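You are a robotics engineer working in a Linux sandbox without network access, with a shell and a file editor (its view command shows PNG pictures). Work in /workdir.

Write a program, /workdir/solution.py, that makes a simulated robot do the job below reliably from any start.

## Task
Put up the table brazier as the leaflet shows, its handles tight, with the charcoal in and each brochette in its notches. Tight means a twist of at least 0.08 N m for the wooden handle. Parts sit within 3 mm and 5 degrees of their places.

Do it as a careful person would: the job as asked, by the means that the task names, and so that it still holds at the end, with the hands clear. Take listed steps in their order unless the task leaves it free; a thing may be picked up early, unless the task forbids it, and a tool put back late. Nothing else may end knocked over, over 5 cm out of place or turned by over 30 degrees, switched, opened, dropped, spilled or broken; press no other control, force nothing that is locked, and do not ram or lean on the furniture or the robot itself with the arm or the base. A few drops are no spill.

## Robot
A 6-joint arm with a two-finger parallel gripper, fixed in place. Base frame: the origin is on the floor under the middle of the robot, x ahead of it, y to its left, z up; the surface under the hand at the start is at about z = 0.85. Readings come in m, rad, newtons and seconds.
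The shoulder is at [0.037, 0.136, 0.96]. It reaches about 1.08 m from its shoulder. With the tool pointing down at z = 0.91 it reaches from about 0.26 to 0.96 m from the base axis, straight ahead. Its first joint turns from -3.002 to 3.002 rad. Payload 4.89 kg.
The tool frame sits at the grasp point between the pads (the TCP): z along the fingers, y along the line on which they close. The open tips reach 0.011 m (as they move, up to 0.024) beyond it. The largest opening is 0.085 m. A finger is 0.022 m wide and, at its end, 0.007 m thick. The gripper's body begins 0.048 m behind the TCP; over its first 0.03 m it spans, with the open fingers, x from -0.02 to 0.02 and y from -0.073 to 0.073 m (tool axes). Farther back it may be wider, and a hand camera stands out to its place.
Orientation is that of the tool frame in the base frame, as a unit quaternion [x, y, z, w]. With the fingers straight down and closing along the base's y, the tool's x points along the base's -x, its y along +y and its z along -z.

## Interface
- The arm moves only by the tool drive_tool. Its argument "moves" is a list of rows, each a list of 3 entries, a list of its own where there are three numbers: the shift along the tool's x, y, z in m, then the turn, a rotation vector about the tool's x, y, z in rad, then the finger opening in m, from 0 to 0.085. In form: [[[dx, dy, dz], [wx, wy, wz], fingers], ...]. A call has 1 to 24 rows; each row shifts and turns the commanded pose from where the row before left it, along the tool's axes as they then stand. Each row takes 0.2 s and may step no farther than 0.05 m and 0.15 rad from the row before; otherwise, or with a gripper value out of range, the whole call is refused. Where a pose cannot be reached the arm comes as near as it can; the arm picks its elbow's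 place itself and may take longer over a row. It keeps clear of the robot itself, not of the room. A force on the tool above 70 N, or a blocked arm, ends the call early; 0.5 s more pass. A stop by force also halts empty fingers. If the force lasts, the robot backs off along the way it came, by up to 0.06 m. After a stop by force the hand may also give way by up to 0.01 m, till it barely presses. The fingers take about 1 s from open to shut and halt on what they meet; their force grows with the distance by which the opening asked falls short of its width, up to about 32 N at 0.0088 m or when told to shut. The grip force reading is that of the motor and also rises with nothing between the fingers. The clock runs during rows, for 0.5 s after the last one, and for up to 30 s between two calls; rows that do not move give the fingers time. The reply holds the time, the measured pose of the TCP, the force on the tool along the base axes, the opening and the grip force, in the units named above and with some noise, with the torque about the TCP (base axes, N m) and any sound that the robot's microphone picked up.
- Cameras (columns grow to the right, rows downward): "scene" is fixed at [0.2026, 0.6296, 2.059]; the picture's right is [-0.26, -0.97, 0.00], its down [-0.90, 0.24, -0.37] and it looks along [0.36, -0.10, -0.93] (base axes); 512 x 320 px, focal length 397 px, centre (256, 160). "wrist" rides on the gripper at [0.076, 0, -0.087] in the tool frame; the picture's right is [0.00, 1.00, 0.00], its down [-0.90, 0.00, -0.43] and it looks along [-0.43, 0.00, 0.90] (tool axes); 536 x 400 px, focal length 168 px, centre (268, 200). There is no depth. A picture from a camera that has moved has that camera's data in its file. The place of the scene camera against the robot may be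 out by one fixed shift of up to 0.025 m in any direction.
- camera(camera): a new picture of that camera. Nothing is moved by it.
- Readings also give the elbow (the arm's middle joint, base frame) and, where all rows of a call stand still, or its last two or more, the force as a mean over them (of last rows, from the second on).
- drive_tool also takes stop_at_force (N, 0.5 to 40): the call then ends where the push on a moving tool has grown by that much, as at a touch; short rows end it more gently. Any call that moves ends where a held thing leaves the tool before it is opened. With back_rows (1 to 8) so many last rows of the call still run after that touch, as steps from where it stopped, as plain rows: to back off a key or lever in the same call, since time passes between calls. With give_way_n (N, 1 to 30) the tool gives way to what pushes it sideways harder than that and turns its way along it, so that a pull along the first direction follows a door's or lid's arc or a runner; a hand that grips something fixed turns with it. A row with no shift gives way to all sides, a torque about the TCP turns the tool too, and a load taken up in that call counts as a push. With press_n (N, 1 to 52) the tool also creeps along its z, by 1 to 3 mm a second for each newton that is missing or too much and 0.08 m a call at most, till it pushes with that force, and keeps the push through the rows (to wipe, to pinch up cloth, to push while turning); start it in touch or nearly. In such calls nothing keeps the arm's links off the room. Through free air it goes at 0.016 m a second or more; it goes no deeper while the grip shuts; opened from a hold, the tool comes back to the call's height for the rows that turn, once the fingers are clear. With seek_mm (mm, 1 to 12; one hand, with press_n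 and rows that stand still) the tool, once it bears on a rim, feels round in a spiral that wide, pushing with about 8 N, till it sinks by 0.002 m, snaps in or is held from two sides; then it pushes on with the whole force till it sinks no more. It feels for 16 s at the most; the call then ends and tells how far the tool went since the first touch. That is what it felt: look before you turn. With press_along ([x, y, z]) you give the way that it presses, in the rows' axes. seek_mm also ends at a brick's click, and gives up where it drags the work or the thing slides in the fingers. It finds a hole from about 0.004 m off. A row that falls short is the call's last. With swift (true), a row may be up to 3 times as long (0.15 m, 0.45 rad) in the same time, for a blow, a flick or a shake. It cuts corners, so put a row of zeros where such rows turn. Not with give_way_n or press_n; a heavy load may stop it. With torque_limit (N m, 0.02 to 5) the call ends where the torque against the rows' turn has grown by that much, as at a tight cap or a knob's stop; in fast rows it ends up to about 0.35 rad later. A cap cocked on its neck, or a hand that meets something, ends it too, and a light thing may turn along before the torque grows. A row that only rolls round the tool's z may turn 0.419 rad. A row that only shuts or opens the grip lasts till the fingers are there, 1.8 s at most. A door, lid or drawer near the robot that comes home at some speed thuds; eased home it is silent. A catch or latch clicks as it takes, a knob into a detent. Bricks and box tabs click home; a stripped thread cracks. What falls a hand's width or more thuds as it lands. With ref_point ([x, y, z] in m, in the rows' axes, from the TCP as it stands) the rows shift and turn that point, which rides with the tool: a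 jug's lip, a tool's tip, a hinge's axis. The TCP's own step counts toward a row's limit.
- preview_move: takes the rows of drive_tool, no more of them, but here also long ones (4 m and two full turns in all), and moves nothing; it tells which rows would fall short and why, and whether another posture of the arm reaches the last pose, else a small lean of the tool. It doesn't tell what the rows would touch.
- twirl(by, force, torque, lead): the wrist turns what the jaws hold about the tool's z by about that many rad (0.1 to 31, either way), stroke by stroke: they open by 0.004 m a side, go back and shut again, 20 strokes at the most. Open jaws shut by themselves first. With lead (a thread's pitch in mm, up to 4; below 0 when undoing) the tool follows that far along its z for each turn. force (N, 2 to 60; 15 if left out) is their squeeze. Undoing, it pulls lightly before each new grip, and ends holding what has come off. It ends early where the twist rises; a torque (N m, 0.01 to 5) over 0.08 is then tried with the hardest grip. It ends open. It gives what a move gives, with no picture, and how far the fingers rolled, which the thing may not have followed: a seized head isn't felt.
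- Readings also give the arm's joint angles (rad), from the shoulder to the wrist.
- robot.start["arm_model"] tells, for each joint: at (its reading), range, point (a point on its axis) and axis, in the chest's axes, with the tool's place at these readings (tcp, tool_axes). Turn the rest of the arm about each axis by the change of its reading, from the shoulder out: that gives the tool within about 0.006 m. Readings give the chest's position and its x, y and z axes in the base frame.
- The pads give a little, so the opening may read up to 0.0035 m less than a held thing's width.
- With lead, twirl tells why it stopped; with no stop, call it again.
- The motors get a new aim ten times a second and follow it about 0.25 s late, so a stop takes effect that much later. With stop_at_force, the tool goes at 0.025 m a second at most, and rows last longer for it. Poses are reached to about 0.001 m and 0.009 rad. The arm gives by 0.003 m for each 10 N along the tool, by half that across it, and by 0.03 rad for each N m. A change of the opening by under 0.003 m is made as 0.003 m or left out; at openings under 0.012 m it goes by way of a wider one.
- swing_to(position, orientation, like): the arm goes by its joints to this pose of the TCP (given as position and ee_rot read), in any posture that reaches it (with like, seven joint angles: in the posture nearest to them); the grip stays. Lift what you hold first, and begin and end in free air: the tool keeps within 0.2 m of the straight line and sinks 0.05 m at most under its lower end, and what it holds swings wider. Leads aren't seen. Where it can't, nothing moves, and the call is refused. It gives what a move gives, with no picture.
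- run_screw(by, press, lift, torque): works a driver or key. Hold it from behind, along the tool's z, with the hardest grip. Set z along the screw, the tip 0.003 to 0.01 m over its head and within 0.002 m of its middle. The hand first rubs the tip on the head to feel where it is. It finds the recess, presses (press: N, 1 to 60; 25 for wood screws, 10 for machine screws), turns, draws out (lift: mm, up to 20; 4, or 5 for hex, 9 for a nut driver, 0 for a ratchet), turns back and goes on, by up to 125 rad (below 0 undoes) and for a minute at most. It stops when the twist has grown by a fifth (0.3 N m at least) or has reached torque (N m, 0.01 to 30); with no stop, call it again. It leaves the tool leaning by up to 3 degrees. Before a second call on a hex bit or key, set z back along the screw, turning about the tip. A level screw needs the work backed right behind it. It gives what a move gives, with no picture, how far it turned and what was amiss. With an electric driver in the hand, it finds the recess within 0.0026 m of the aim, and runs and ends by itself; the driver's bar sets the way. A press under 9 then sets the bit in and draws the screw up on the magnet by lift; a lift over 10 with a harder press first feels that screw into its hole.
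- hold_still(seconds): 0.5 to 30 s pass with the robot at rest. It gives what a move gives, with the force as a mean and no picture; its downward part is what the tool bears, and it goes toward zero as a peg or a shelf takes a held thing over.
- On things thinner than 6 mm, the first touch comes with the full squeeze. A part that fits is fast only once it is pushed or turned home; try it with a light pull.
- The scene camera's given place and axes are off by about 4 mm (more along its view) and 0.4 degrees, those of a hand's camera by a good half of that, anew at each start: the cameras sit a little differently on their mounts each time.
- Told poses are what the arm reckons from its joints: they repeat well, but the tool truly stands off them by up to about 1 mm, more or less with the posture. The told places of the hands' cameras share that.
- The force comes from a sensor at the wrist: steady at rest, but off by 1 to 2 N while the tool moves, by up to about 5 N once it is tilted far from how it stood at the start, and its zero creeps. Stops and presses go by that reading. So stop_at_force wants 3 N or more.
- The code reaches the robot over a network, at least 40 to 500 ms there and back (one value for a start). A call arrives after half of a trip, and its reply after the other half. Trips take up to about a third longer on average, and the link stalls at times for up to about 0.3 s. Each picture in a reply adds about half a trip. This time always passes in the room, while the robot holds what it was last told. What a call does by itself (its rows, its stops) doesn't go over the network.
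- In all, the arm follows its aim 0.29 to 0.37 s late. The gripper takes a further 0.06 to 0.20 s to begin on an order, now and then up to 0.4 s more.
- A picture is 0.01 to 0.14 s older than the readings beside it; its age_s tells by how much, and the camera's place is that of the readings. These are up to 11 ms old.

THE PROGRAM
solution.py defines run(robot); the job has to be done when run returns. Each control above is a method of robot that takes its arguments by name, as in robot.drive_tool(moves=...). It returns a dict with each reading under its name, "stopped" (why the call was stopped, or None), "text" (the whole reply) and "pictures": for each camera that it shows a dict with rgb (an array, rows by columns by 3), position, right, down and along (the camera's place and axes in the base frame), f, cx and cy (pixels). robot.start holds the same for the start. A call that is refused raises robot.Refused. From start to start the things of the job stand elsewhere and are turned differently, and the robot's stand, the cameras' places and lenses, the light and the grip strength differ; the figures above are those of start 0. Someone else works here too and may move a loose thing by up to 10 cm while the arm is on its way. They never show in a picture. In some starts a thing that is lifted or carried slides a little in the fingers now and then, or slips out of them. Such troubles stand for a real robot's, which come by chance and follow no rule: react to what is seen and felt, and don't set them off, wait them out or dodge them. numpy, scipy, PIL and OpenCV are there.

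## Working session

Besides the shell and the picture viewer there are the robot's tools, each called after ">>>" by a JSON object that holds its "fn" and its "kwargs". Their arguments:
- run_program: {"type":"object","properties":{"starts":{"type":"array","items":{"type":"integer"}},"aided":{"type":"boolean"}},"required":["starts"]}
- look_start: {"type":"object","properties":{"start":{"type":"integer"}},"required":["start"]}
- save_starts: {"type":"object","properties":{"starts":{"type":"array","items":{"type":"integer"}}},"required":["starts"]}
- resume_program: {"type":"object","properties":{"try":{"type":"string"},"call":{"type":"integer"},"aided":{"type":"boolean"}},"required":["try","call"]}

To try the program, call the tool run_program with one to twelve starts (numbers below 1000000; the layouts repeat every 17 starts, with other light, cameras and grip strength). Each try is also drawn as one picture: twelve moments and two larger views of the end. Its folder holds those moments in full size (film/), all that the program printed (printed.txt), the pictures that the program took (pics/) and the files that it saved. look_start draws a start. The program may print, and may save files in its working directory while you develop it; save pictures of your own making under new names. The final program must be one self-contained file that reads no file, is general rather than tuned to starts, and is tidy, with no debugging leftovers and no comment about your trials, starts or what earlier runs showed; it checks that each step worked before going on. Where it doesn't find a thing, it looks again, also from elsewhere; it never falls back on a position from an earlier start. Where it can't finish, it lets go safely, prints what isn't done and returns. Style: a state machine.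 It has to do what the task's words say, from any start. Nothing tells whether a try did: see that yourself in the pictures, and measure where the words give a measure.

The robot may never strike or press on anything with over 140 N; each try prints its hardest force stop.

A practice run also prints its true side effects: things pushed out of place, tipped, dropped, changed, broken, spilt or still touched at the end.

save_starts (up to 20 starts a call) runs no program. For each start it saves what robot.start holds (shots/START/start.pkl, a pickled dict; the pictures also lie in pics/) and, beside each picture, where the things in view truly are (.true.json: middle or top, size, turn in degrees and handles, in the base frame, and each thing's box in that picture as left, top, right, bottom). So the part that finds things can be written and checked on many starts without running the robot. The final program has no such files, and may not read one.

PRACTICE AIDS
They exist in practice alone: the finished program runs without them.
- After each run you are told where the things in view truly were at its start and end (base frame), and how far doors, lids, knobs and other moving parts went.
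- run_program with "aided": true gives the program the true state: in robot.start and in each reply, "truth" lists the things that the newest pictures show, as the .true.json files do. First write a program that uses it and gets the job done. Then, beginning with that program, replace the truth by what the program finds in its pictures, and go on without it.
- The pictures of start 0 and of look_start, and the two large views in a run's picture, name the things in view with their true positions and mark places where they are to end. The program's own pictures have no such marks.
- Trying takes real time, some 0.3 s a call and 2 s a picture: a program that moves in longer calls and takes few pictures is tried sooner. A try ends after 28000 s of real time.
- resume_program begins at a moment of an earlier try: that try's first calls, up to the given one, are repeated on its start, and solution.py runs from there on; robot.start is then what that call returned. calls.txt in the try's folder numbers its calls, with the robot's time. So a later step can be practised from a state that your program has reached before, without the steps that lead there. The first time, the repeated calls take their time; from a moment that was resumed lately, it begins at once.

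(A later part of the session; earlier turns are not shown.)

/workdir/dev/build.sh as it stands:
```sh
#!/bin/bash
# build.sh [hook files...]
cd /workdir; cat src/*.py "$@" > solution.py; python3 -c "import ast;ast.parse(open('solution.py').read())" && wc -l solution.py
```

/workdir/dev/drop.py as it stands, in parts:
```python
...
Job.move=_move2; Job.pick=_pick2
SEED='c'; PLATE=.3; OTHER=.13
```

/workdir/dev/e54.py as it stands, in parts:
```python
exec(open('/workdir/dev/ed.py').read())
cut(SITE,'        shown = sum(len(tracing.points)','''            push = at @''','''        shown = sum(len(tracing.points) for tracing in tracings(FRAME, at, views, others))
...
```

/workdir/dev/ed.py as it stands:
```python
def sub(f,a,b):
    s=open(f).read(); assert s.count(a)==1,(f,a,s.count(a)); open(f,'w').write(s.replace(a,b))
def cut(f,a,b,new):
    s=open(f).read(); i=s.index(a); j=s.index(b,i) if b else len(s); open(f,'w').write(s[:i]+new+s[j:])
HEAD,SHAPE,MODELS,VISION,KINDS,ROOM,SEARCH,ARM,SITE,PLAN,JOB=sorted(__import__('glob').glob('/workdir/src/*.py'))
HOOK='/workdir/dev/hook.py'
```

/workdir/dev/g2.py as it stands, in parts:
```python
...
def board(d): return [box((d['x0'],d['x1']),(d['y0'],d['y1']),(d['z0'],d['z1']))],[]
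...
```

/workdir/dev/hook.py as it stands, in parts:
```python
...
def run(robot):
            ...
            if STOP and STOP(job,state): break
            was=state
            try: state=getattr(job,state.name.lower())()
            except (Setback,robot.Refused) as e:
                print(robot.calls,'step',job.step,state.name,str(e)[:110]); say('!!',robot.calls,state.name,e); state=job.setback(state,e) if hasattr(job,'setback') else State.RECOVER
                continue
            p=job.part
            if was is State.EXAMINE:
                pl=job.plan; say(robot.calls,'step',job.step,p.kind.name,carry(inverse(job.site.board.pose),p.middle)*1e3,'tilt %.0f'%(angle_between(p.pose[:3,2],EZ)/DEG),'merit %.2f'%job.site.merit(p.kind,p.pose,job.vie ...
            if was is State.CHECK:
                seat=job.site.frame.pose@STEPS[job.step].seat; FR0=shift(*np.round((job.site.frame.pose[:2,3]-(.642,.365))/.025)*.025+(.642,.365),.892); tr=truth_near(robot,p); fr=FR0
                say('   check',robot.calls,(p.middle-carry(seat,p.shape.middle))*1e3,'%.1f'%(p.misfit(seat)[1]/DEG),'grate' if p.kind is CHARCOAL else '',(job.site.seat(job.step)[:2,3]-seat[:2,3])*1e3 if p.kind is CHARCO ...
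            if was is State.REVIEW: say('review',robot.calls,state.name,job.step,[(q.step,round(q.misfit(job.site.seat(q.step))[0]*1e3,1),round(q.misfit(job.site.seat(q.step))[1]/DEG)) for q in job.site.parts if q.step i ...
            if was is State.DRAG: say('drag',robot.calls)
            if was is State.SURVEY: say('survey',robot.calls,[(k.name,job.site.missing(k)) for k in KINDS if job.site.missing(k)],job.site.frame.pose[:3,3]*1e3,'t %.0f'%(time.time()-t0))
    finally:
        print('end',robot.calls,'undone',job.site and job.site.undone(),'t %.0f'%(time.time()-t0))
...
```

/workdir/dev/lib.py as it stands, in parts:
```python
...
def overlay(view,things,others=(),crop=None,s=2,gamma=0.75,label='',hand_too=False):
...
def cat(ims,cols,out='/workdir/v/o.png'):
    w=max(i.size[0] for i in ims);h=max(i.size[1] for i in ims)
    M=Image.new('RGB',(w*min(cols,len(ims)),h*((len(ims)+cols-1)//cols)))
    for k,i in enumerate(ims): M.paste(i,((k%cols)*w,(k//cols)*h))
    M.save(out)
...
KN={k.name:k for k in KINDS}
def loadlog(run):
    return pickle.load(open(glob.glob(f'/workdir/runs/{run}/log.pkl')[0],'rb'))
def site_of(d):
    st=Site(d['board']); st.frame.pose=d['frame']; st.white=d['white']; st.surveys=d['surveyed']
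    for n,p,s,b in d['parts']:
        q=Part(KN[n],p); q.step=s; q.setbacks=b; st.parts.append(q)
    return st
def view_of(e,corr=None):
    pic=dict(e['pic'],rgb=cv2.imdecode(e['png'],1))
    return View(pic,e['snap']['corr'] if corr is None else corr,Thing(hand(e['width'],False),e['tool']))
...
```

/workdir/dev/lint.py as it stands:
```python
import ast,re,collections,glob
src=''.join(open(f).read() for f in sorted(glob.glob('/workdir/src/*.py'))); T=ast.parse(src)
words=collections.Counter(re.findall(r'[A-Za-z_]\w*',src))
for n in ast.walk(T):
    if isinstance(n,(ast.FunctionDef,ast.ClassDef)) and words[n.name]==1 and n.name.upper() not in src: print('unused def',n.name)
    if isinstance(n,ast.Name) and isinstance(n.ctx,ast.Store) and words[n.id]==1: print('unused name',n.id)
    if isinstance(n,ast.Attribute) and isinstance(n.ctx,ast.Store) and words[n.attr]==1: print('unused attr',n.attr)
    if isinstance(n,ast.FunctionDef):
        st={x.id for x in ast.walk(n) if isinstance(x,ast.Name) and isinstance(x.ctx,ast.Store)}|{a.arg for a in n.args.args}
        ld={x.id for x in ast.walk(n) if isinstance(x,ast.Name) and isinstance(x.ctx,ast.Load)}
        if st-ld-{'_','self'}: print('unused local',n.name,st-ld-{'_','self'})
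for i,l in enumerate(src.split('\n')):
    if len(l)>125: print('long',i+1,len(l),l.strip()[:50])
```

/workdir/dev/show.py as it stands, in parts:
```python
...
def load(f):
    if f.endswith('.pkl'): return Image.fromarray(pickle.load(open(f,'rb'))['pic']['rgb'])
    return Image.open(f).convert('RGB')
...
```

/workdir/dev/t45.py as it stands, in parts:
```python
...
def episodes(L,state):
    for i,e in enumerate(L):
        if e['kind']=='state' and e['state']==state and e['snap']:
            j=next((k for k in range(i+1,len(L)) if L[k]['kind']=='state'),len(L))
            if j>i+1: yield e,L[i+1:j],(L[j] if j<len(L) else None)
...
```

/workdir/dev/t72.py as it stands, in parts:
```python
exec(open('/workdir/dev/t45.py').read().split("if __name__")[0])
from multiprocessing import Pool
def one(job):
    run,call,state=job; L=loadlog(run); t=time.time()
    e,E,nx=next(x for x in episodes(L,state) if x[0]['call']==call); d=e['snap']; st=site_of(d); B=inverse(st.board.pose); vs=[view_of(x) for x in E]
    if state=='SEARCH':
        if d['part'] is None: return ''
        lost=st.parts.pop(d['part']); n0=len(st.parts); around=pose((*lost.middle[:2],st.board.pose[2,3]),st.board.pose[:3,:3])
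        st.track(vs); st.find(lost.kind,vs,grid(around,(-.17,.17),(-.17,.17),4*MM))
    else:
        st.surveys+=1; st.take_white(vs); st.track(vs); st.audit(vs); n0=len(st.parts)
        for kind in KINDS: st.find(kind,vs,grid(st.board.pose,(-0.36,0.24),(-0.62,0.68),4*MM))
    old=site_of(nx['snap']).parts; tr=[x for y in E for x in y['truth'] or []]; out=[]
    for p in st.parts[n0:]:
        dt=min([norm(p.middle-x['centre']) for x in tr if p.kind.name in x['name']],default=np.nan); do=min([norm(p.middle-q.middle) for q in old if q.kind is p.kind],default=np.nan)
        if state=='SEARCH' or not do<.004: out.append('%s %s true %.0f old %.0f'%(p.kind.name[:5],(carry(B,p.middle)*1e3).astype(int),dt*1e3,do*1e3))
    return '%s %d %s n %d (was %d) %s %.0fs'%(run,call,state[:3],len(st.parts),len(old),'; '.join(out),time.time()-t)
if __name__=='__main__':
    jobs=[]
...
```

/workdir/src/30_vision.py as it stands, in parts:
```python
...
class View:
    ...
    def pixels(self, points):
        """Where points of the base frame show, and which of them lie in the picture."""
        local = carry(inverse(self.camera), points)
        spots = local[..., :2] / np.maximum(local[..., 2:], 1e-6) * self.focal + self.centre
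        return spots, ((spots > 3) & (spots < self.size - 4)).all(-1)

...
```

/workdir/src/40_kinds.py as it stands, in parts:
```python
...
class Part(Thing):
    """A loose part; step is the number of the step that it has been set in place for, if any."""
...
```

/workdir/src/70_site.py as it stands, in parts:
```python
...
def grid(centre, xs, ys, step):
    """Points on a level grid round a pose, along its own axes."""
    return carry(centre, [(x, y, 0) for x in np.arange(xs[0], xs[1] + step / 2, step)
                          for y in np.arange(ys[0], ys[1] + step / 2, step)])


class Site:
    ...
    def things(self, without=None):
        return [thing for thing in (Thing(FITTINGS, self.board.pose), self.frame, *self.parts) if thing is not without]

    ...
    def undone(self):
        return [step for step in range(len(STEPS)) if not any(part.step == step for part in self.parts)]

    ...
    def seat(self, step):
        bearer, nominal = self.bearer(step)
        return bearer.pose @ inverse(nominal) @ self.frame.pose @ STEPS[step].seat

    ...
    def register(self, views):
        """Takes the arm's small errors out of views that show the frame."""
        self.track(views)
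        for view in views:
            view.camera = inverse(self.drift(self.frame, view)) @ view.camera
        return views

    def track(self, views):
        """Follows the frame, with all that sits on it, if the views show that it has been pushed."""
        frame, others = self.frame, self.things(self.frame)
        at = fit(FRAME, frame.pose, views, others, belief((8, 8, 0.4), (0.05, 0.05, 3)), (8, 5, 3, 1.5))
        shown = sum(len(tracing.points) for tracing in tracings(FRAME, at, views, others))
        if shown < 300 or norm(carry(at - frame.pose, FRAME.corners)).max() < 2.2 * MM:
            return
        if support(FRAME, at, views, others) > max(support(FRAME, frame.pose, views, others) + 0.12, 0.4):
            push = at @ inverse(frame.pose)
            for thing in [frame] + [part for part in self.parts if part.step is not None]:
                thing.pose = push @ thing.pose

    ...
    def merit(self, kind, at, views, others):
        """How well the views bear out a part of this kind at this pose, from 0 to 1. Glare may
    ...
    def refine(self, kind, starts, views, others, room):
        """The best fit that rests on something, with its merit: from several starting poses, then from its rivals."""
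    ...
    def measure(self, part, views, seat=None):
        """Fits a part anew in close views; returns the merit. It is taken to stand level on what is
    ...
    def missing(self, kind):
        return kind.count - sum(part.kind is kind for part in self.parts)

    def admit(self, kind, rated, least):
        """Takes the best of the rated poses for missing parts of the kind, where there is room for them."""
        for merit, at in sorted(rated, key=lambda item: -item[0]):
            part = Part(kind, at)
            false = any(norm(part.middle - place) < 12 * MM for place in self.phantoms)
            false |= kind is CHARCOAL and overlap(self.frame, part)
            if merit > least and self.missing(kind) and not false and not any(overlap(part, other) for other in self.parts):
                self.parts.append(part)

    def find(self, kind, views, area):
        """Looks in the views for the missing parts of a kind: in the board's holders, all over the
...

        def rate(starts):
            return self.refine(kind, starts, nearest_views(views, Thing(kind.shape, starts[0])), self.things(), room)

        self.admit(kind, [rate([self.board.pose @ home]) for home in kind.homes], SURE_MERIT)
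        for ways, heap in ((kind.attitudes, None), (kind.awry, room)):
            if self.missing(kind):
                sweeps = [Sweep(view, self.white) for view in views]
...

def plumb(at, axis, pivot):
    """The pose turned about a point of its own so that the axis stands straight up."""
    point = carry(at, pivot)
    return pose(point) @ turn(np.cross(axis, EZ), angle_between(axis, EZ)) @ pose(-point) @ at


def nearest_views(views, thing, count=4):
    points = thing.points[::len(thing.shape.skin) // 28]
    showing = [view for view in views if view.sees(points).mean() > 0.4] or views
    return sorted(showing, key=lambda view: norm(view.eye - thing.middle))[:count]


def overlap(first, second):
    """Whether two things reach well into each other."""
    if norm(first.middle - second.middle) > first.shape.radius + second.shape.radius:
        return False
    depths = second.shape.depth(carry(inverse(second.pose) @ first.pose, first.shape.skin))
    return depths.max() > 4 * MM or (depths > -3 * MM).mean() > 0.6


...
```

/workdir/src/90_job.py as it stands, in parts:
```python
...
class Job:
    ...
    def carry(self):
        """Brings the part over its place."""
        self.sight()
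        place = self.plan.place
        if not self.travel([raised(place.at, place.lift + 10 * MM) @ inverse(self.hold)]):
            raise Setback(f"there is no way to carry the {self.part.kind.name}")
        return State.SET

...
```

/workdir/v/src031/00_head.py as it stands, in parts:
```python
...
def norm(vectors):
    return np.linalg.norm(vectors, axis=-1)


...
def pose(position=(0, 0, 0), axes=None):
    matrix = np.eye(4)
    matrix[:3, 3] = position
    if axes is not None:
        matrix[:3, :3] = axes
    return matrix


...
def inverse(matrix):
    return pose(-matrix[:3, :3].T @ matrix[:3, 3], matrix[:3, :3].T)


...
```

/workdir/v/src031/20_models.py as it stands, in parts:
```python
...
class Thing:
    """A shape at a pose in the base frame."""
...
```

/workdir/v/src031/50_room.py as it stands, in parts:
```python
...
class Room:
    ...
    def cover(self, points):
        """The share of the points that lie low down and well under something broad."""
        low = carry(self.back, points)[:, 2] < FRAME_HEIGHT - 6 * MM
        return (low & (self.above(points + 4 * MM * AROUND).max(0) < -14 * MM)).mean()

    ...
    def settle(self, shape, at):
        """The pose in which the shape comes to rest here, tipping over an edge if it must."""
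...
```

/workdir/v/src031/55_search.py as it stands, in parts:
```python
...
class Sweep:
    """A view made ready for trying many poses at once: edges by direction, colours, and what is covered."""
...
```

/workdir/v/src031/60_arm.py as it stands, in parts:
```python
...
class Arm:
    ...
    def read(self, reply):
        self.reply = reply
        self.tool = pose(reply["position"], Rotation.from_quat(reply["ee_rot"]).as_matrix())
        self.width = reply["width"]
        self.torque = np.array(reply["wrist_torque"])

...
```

```bash
cd /workdir && python3 - <<'EOF'
import pickle,glob,numpy as np,os
n=0
for f in sorted(glob.glob('/workdir/runs/*/log.pkl')):
    try: L=pickle.load(open(f,'rb'))
    except Exception as e: continue
    T=[(e['call'],x['centre'],x['yaw'],e['state'],e['snap'] and e['snap']['step']) for e in L if e['kind']=='look' for x in e.get('truth') or [] if 'frame' in x['name']]
    if not T: continue
    n+=1
    for a,b in zip(T,T[1:]):
        d=(np.array(b[1])-a[1])*1e3
        if np.abs(d).max()>1.5 or abs(a[2]-b[2])>.9: print(f.split('/')[-2],a[0],b[0],b[3],b[4],d.round(),b[2]-a[2])
print(n)
EOF
cat v/t72.txt | tail -n +10
```

```text
024_start8 596 602 SEARCH 11 [-5.  0.  0.] 2.0
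027_start19 117 123 CARRY 12 [0. 2. 7.] 0.0
027_start19 123 126 SET 12 [0. 1. 3.] 0.0
027_start19 126 137 CHECK 12 [  0.  -6. -10.] 0.0
027_start2 116 122 CARRY 12 [0. 1. 7.] 0.0
027_start2 122 125 SET 12 [0. 1. 3.] 0.0
027_start2 125 137 CHECK 12 [ -1.  -4. -10.] 0.0
027_start30 95 104 CARRY 12 [ 1.  6. 16.] 0.0
027_start30 104 107 CARRY 12 [-64.  81.  18.] 19.0
027_start30 107 109 CARRY 12 [-3.  6.  8.] -1.0
027_start30 109 111 CARRY 12 [-2.  8.  9.] 0.0
027_start30 111 113 CARRY 12 [-3.  6. 11.] 0.0
027_start30 113 115 CARRY 12 [-2.  9. 10.] 0.0
027_start30 115 117 CARRY 12 [-2.  7. 11.] 1.0
81
031_start56 404 SUR n 20 (was 20) end p [ -98 -131   44] true 1 old 267 208s
031_start60 18 SUR n 20 (was 20) handl [-102 -263   15] true nan old 96 65s
031_start60 85 SEA n 20 (was 20) ash p [-286  -11   -5] true 2 old 0 16s
031_start60 129 SUR n 20 (was 20)  9s
031_start60 239 SEA n 20 (was 20) briqu [-91  25  11] true 1 old 0 1s
031_start60 535 SEA n 20 (was 20) notch [ 0 62 84] true 1 old 0 105s
```

```bash
cd /workdir && python3 - <<'EOF'
exec(open('/workdir/dev/ed.py').read())
sub(SITE,"""        self.track(views)
        for view in views:""","""        self.track(views, 2.2 * MM)
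        for view in views:""")
sub(SITE,"""    def track(self, views):
        \"\"\"Follows the frame, with all that sits on it, if the views show that it has been pushed.\"\"\"
        frame, others = self.frame, self.things(self.frame)
""","""    def track(self, views, least=4.5 * MM):
        \"\"\"Follows the frame, with all that sits on it, if near views show that it has been pushed.\"\"\"
        frame, others = self.frame, self.things(self.frame)
        views = [view for view in views if norm(view.eye - frame.middle) < 0.27]
""")
sub(SITE,"FRAME.corners)).max() < 2.2 * MM:","FRAME.corners)).max() < least:")
EOF
cat > dev/t74.py <<'EOF'
exec(open('/workdir/dev/t45.py').read().split("if __name__")[0])
# first survey: all rated candidates for the kinds named
from multiprocessing import Pool
def one(run):
    L=loadlog(run); e,E,nx=next(episodes(L,'SURVEY')); old=site_of(nx['snap']); B=inverse(old.board.pose); vs=[view_of(x) for x in E]; txt=run
    for kind in (CHARCOAL,KNOB):
        st=site_of(nx['snap']); st.parts=[p for p in st.parts if KINDS.index(p.kind)<KINDS.index(kind)]; R=[]; adm=st.admit
        def admit(k,rated,least): R.extend(rated); adm(k,rated,least)
        st.admit=admit; st.find(kind,vs,grid(st.board.pose,(-0.36,0.24),(-0.62,0.68),4*MM)); txt+=' |'
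        for m,at in sorted(R,key=lambda r:-r[0]):
            p=Part(kind,at); real=any(norm(p.middle-q.middle)<.012 for q in old.parts if q.kind is kind); took=any(q.pose is at for q in st.parts)
            if real and took: txt+=' %.2f'%m
            elif not real and m>.36: txt+=' [%s%.2f %s]'%('TAKEN '*took,m,(carry(B,p.middle)*1e3).astype(int))
    return txt
if __name__=='__main__':
    runs=[os.path.basename(r) for g in sys.argv[1:] for r in sorted(glob.glob('/workdir/runs/'+g))]
    for r in Pool(2).imap(one,runs): print(r,flush=True)
EOF
pkill -f t72.py; tail -n +16 v/t72.txt; timeout 570 python3 dev/t74.py '031_*' '028_*'
```

```text
031_start52 | 0.87 0.87 0.86 0.78 0.61 [TAKEN 0.58 [128 418  10]] [0.52 [130 442   7]] | 0.84 0.71 [0.46 [  78 -229   11]] [0.43 [ 77 207  10]] [0.40 [-103   15   13]]
031_start53 | 0.87 0.86 0.85 0.83 0.83 0.82 [0.49 [-135  173    2]] [0.40 [-139  491    0]] [0.40 [-129  467   -1]] [0.37 [-148  510    0]] | 0.84 0.76 [0.49 [-95 276  18]] [0.37 [  56 -441   15]] [0.36 [-42 274  16]]
031_start55 | 0.78 0.76 0.76 0.76 0.66 0.57 [0.41 [231 -60   5]] [0.37 [ 17 449  26]] [0.37 [-133    8    1]] [0.36 [-133   42    4]] | 0.80 0.72 [0.47 [  11 -353   41]] [0.42 [ -32 -427   24]] [0.36 [ -30 -387   10]]
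031_start56 | 0.88 0.87 0.87 0.85 0.82 0.79 [0.43 [ 85 515  10]] [0.38 [ 59 486  32]] [0.38 [109 225  14]] [0.37 [-124  167   -1]] | 0.82 0.76 [0.46 [ -98 -433   23]] [0.42 [ 75 209  14]] [0.38 [ 76 186  12]] [0.37 [84 -3 14]]
031_start57 | 0.88 0.87 0.87 0.87 0.85 0.76 [0.37 [-91 527   1]] [0.37 [113 220  12]] [0.37 [130 293   6]] | 0.88 0.63 [0.47 [  94 -377   10]] [0.46 [-170 -272   11]] [0.37 [ 78 206   7]]
031_start59 | 0.89 0.86 0.86 0.85 0.85 0.80 [0.40 [-177   91    2]] [0.37 [-129 -403    8]] [0.36 [-177  -67    3]] | 0.88 0.75 [0.48 [  11 -354   38]] [0.43 [  11 -302   40]]
031_start60 | 0.81 0.81 0.81 0.78 0.74 0.73 [0.40 [-113  484    0]] | 0.81 [TAKEN 0.55 [-102 -263   15]] [0.38 [109 -11  11]]
031_start62 | 0.86 0.86 0.85 0.85 0.83 0.81 [0.50 [128 413  10]] [0.49 [129 433   9]] [0.36 [-123   29    0]] | 0.86 0.79 [0.42 [ 76 207  10]] [0.36 [   5 -349   31]]
031_start63 | 0.88 0.87 0.87 0.87 0.85 0.82 | 0.90 0.84 [0.45 [   6 -326   34]] [0.41 [82 -2 13]] [0.38 [  52 -442   41]] [0.36 [ 74 -34  13]]
031_start64 | 0.87 0.86 0.85 0.85 0.83 0.78 [0.44 [-134  509   -1]] | 0.89 0.88 [0.46 [  85 -388   16]]
031_start65 | 0.89 0.87 0.87 0.86 0.86 0.84 [0.41 [222 -62  -1]] [0.40 [234 -73   2]] | 0.86 0.85 [0.43 [ -31 -424   23]] [0.43 [ -29 -272   15]] [0.41 [  55 -441   17]] [0.40 [ -31 -383   25]] [0.39 [ -29 -349   12]]
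031_start67 | 0.82 0.82 0.81 0.81 0.79 0.79 [0.41 [ 46 484   4]] [0.40 [227 -56   1]] [0.37 [ 38 478  10]] | 0.85 0.83 [0.51 [  21 -309   12]] [0.49 [  87 -348   12]] [0.44 [  23 -390   45]] [0.41 [  23 -267   29]] [0.39 [84  0 12]]
028_start34 | 0.83 0.83 0.83 0.83 0.72 [TAKEN 0.62 [129 418  11]] [0.57 [130 436   9]] [0.49 [128 401  11]] [0.49 [143 454   0]] [0.37 [151 461  -2]] | 0.82 0.70 [0.39 [85 -2 14]]
028_start35 | 0.87 0.87 0.85 0.79 0.64 0.62 [0.52 [227 -57   2]] [0.40 [-132 -131    6]] [0.39 [-133 -179    0]] [0.37 [ 23 484   6]] | 0.89 0.63 [0.48 [  87 -349   12]] [0.44 [  22 -426   27]] [0.43 [-185 -412   11]]
028_start37 | 0.84 0.84 0.83 0.82 0.82 0.71 | 0.79 0.75 [0.42 [ -17 -260   17]] [0.39 [  10 -400   15]] [0.39 [86 -2 12]] [0.36 [77 -2 18]]
028_start39 | 0.81 0.78 0.77 0.77 0.76 0.66 [0.58 [128 425  12]] | 0.71 0.63 [0.40 [ -98 -433   22]]
028_start40 | 0.87 0.86 0.84 0.83 0.83 0.52 [0.48 [129 270   2]] [0.41 [130 298   1]] [0.37 [-180   75    6]] | 0.84 0.66 [0.49 [-170 -272   11]] [0.46 [-107  223   24]]
028_start41 | 0.88 0.88 0.88 0.87 0.83 0.60 [0.41 [-128 -220   -1]] [0.39 [-128 -243   -1]] [0.37 [192 303   2]] | 0.86 0.85 [0.46 [-110 -187   11]]
028_start43 | 0.86 0.85 0.85 0.85 0.85 0.77 [0.53 [-113  486    0]] [0.50 [-134  524   -2]] | 0.84 0.61 [0.42 [-116  128   12]] [0.38 [83 -3 11]] [0.36 [-50 400   8]]
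028_start44 | 0.85 0.84 0.83 0.82 0.81 0.57 [0.49 [-44 483   4]] [0.41 [213 -68  -1]] [0.40 [-46 514   0]] [0.38 [-42 559  13]] | 0.85 0.84 [0.39 [  -3 -360   37]] [0.38 [82 -1 14]]
028_start46 | 0.88 0.88 0.87 0.86 0.85 0.85 [0.41 [226 -58   6]] | 0.92 0.85 [0.51 [100 426   9]] [0.45 [-142 -435    9]] [0.38 [-96 295  18]]
028_start48 | 0.89 0.89 0.87 0.87 0.85 0.84 [0.47 [226 -58   3]] | 0.84 0.84 [0.39 [100 331  19]]
028_start49 | 0.86 0.86 0.86 0.85 0.85 0.80 [0.54 [129 428   9]] [0.53 [128 403  11]] | 0.79 0.73 [0.46 [  86 -345   13]] [0.40 [85 -2 12]]
028_start50 | 0.86 0.85 0.84 0.81 0.80 0.76 | 0.76 0.73 [0.49 [  22 -388   29]] [0.42 [-110  134   17]]
```

```bash
cd /workdir && cat > dev/t75.py <<'EOF'
exec(open('/workdir/dev/t45.py').read().split("if __name__")[0])
ims=[]
for a in sys.argv[1:]:
    run,kn=a.split(':'); kind=KN[kn]
    L=loadlog(run); e,E,nx=next(episodes(L,'SURVEY')); old=site_of(nx['snap']); B=inverse(old.board.pose); vs=[view_of(x) for x in E]
    st=site_of(nx['snap']); st.parts=[p for p in st.parts if KINDS.index(p.kind)<KINDS.index(kind)]
    _s=scan; P=[]
    def scan(*a): r=_s(*a); P.extend(r); return r
    st.find(kind,vs,grid(st.board.pose,(-0.36,0.24),(-0.62,0.68),4*MM)); scan=_s
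    for q in old.parts:
        if q.kind is kind:
            nv=nearest_views(vs,q); m=st.merit(kind,q.pose,nv,[t for t in st.things() if norm(t.middle-q.middle)>.012])
            if m<.7 or not any(norm(p.middle-q.middle)<.012 for p in st.parts):
                print(run,carry(B,q.middle)*1e3,'up',(B@q.pose)[:3,2]*100,'merit %.2f'%m,'peaks',[(k,round(s,2)) for k,(s,at) in enumerate(P) if norm(carry(at,kind.shape.middle)-q.middle)<.02],'of',[round(float(s),2) for s,_ in P[:12]])
                for v in nv[:2]:
                    u,w=v.pixels(q.middle)[0]; u=int(np.clip(u,50,486)); w=int(np.clip(w,40,360)); ims.append(overlay(v,[q],crop=(u-50,w-40,u+50,w+40),s=2.5,label=run))
cat(ims,6)
EOF
python3 dev/t75.py 031_start52:briquette 028_start34:briquette 031_start60:handle 028_start40:briquette 028_start44:briquette 028_start35:briquette 028_start43:handle | sed 's/np.float[0-9]*//g'
```

```text
031_start52 [-134.8 -153.2    3.7] up [29.8 95.4 -2.9] merit 0.61 peaks [(4, (0.58))] of [0.71, 0.67, 0.64, 0.63, 0.58, 0.55, 0.32, 0.31, 0.25, 0.21, 0.21, 0.21]
031_start52 [133.9  51.3   0.7] up [-81.2  58.2   4.3] merit 0.56 peaks [(5, (0.55)), (48, (0.08))] of [0.71, 0.67, 0.64, 0.63, 0.58, 0.55, 0.32, 0.31, 0.25, 0.21, 0.21, 0.21]
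028_start34 [-137.5   89.8   -1.2] up [ 3.6 99.9  4. ] merit 0.60 peaks [(5, (0.58)), (34, (0.08))] of [0.68, 0.66, 0.65, 0.61, 0.59, 0.58, 0.35, 0.28, 0.23, 0.23, 0.22, 0.18]
031_start60 [ 226.8 -199.    24.6] up [-7.1 96.1 26.6] merit 0.48 peaks [(7, (0.28)), (32, (0.23)), (115, (0.17))] of [0.55, 0.37, 0.3, 0.3, 0.29, 0.29, 0.28, 0.28, 0.28, 0.28, 0.27, 0.27]
028_start40 [147.1 267.8   2.5] up [ 8.  99.7 -1.8] merit 0.52 peaks [(5, (0.38)), (7, (0.21))] of [0.69, 0.67, 0.66, 0.65, 0.61, 0.38, 0.3, 0.21, 0.2, 0.18, 0.17, 0.16]
028_start44 [-132.4  156.4    3.8] up [-30.6  72.9 -61.3] merit 0.57 peaks [(4, (0.62))] of [0.71, 0.67, 0.66, 0.63, 0.62, 0.55, 0.41, 0.24, 0.24, 0.24, 0.2, 0.18]
028_start35 [134.   52.1   3.5] up [23.6 97.2 -0. ] merit 0.57 peaks [(5, (0.52))] of [0.71, 0.67, 0.65, 0.64, 0.57, 0.52, 0.32, 0.23, 0.23, 0.22, 0.18, 0.16]
028_start35 [-134.4 -153.5    3.3] up [32.6 94.4  4.7] merit 0.62 peaks [(4, (0.57))] of [0.71, 0.67, 0.65, 0.64, 0.57, 0.52, 0.32, 0.23, 0.23, 0.22, 0.18, 0.16]
028_start43 [-102.2 -263.6   15.9] up [  -0.2 -100.    -0.4] merit 0.62 peaks [(1, (0.45)), (24, (0.26)), (149, (0.19))] of [0.52, 0.45, 0.33, 0.33, 0.33, 0.32, 0.32, 0.31, 0.31, 0.3, 0.3, 0.3]
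```

View /workdir/v/o.png

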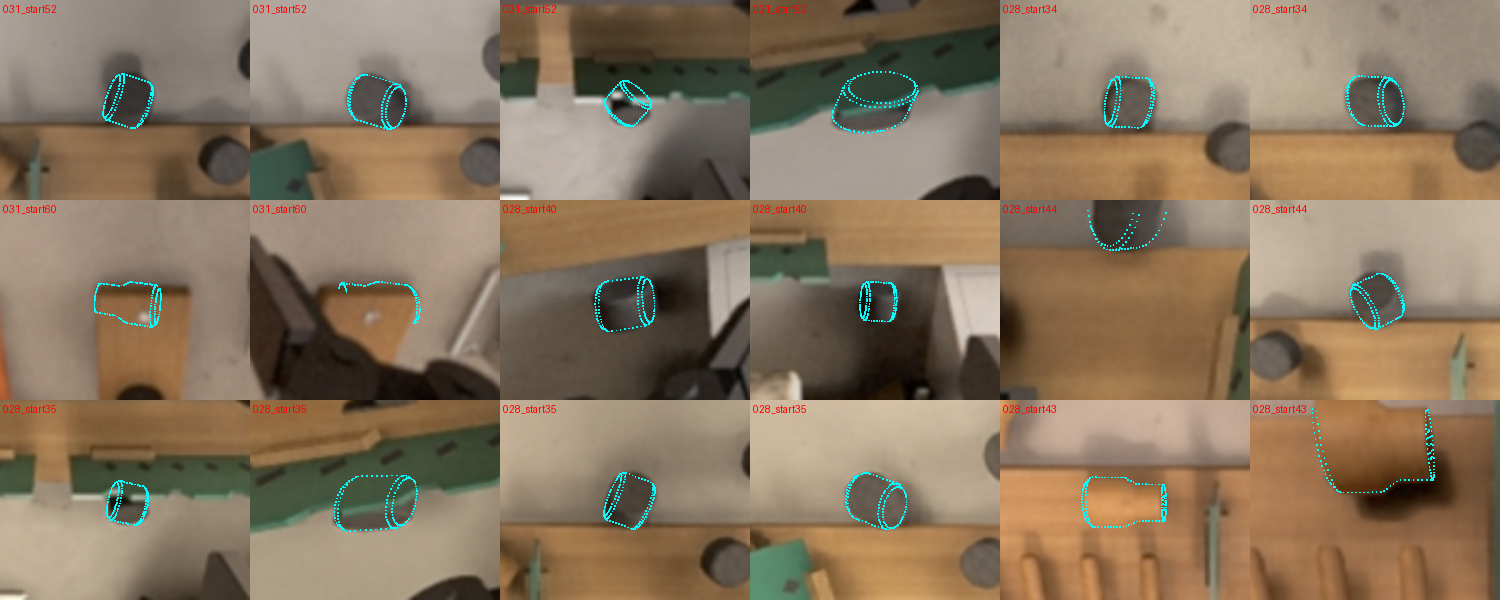

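```bash
cd /workdir && python3 - <<'EOF'
exec(open('/workdir/dev/ed.py').read())
cut(SITE,"    def admit(self","def plumb(",'''    def admit(self, part):
        """Takes a part that has been found, unless it is one too many or cannot be where it seems to be."""
        false = any(norm(part.middle - place) < 12 * MM for place in self.phantoms)
        false |= part.kind in (CHARCOAL, KNOB) and overlap(part, Thing(CLUTTER, self.board.pose))
        false |= part.kind is CHARCOAL and overlap(self.frame, part)
        if self.missing(part.kind) and not false and not any(overlap(part, other) for other in self.parts):
            self.parts.append(part)

    def find(self, kind, views, area):
        """Looks in the views for the missing parts of a kind: in the board's holders, all over the
        area, leaning or lying on the other things, and at last in the seat of the next step."""
        if not self.missing(kind):
            return
        room, ground = self.heap(), self.room().ground(area)

        def weigh(guesses, least):
            rated = [(score, *self.refine(kind, starts, nearest_views(views, Thing(kind.shape, starts[0])), self.things(), room))
                     for score, starts in guesses]
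            for _, merit, at in sorted(rated, key=lambda item: -item[0] - item[1]):
                if merit > least:
                    self.admit(Part(kind, at))

        weigh([(0, [self.board.pose @ home]) for home in kind.homes], SURE_MERIT)
        for ways, heap in ((kind.attitudes, None), (kind.awry, room)):
            if self.missing(kind):
                sweeps = [Sweep(view, self.white) for view in views]
                for sweep, thing in itertools.product(sweeps, self.things()):
                    if not heap or thing in self.parts and thing.kind.paint[0][1] is kind.paint[0][1]:
                        sweep.cover(thing)
                rests = [pose(axes=self.board.pose[:3, :3]) @ rest for rest in ways]
                peaks = scan(kind.shape, kind.paint, rests, sweeps, ground, heap)[:2 * self.missing(kind) + 5]
                weigh([(score, [at, room.settle(kind.shape, at)]) for score, at in peaks],
                      SURE_MERIT if heap and kind in (CHARCOAL, KNOB) else LEAST_MERIT)
        step = self.undone()[0]
        if self.missing(kind) and STEPS[step].kind is kind:
            seated = Part(kind, self.seat(step))
            if self.measure(seated, nearest_views(views, seated), seated.pose) > LEAST_MERIT:
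                self.admit(seated)


''')
s=open('dev/t74.py').read()
a=s.index("; R=[]; adm"); b=s.index("    return txt")
s=s[:a]+"""; n0=len(st.parts)
        st.find(kind,vs,grid(st.board.pose,(-0.36,0.24),(-0.62,0.68),4*MM)); txt+=' | %d'%(len(st.parts)-n0)
        for p in st.parts[n0:]:
            if not any(norm(p.middle-q.middle)<.012 for q in old.parts if q.kind is kind): txt+=' NEW %s'%(carry(B,p.middle)*1e3).astype(int)
"""+s[b:]
open('dev/t74.py','w').write(s)
EOF
python3 dev/lint.py; timeout 570 python3 dev/t74.py '031_*' '028_*' | paste - - - 
```

```text
unused def run
long 1365 129 rated = [(score, *self.refine(kind, starts, neares
031_start52 | 6 | 2	031_start53 | 6 | 2	031_start55 | 6 | 2
031_start56 | 6 | 2	031_start57 | 6 | 2	031_start59 | 6 | 2
031_start60 | 6 | 2 NEW [-102 -263   15]	031_start62 | 6 | 2	031_start63 | 6 | 2
031_start64 | 6 | 2	031_start65 | 6 | 2	031_start67 | 6 | 2
028_start34 | 6 | 2	028_start35 | 6 | 2	028_start37 | 6 | 2
028_start39 | 6 | 2	028_start40 | 6 | 2	028_start41 | 6 | 2
028_start43 | 6 | 2	028_start44 | 6 | 2	028_start46 | 6 | 2
028_start48 | 6 | 2	028_start49 | 6 | 2	028_start50 | 6 | 2
```

```bash
cd /workdir && python3 - <<'EOF'
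exec(open('/workdir/dev/ed.py').read())
sub(SITE,"""        def weigh(guesses, least):
            rated = [(score, *self.refine(kind, starts, nearest_views(views, Thing(kind.shape, starts[0])), self.things(), room))
                     for score, starts in guesses]
""","""        def rate(starts):
            return self.refine(kind, starts, nearest_views(views, Thing(kind.shape, starts[0])), self.things(), room)

        def weigh(guesses, least):
            rated = [(score, *rate(starts)) for score, starts in guesses]
""")
EOF
python3 dev/lint.py; sed -i "s/SEED='c'/SEED='d'/" dev/drop.py; dev/build.sh dev/hook.py dev/drop.py; rm -rf v/src032; cp -r src v/src032
```

```text
unused def run
2180 solution.py
```

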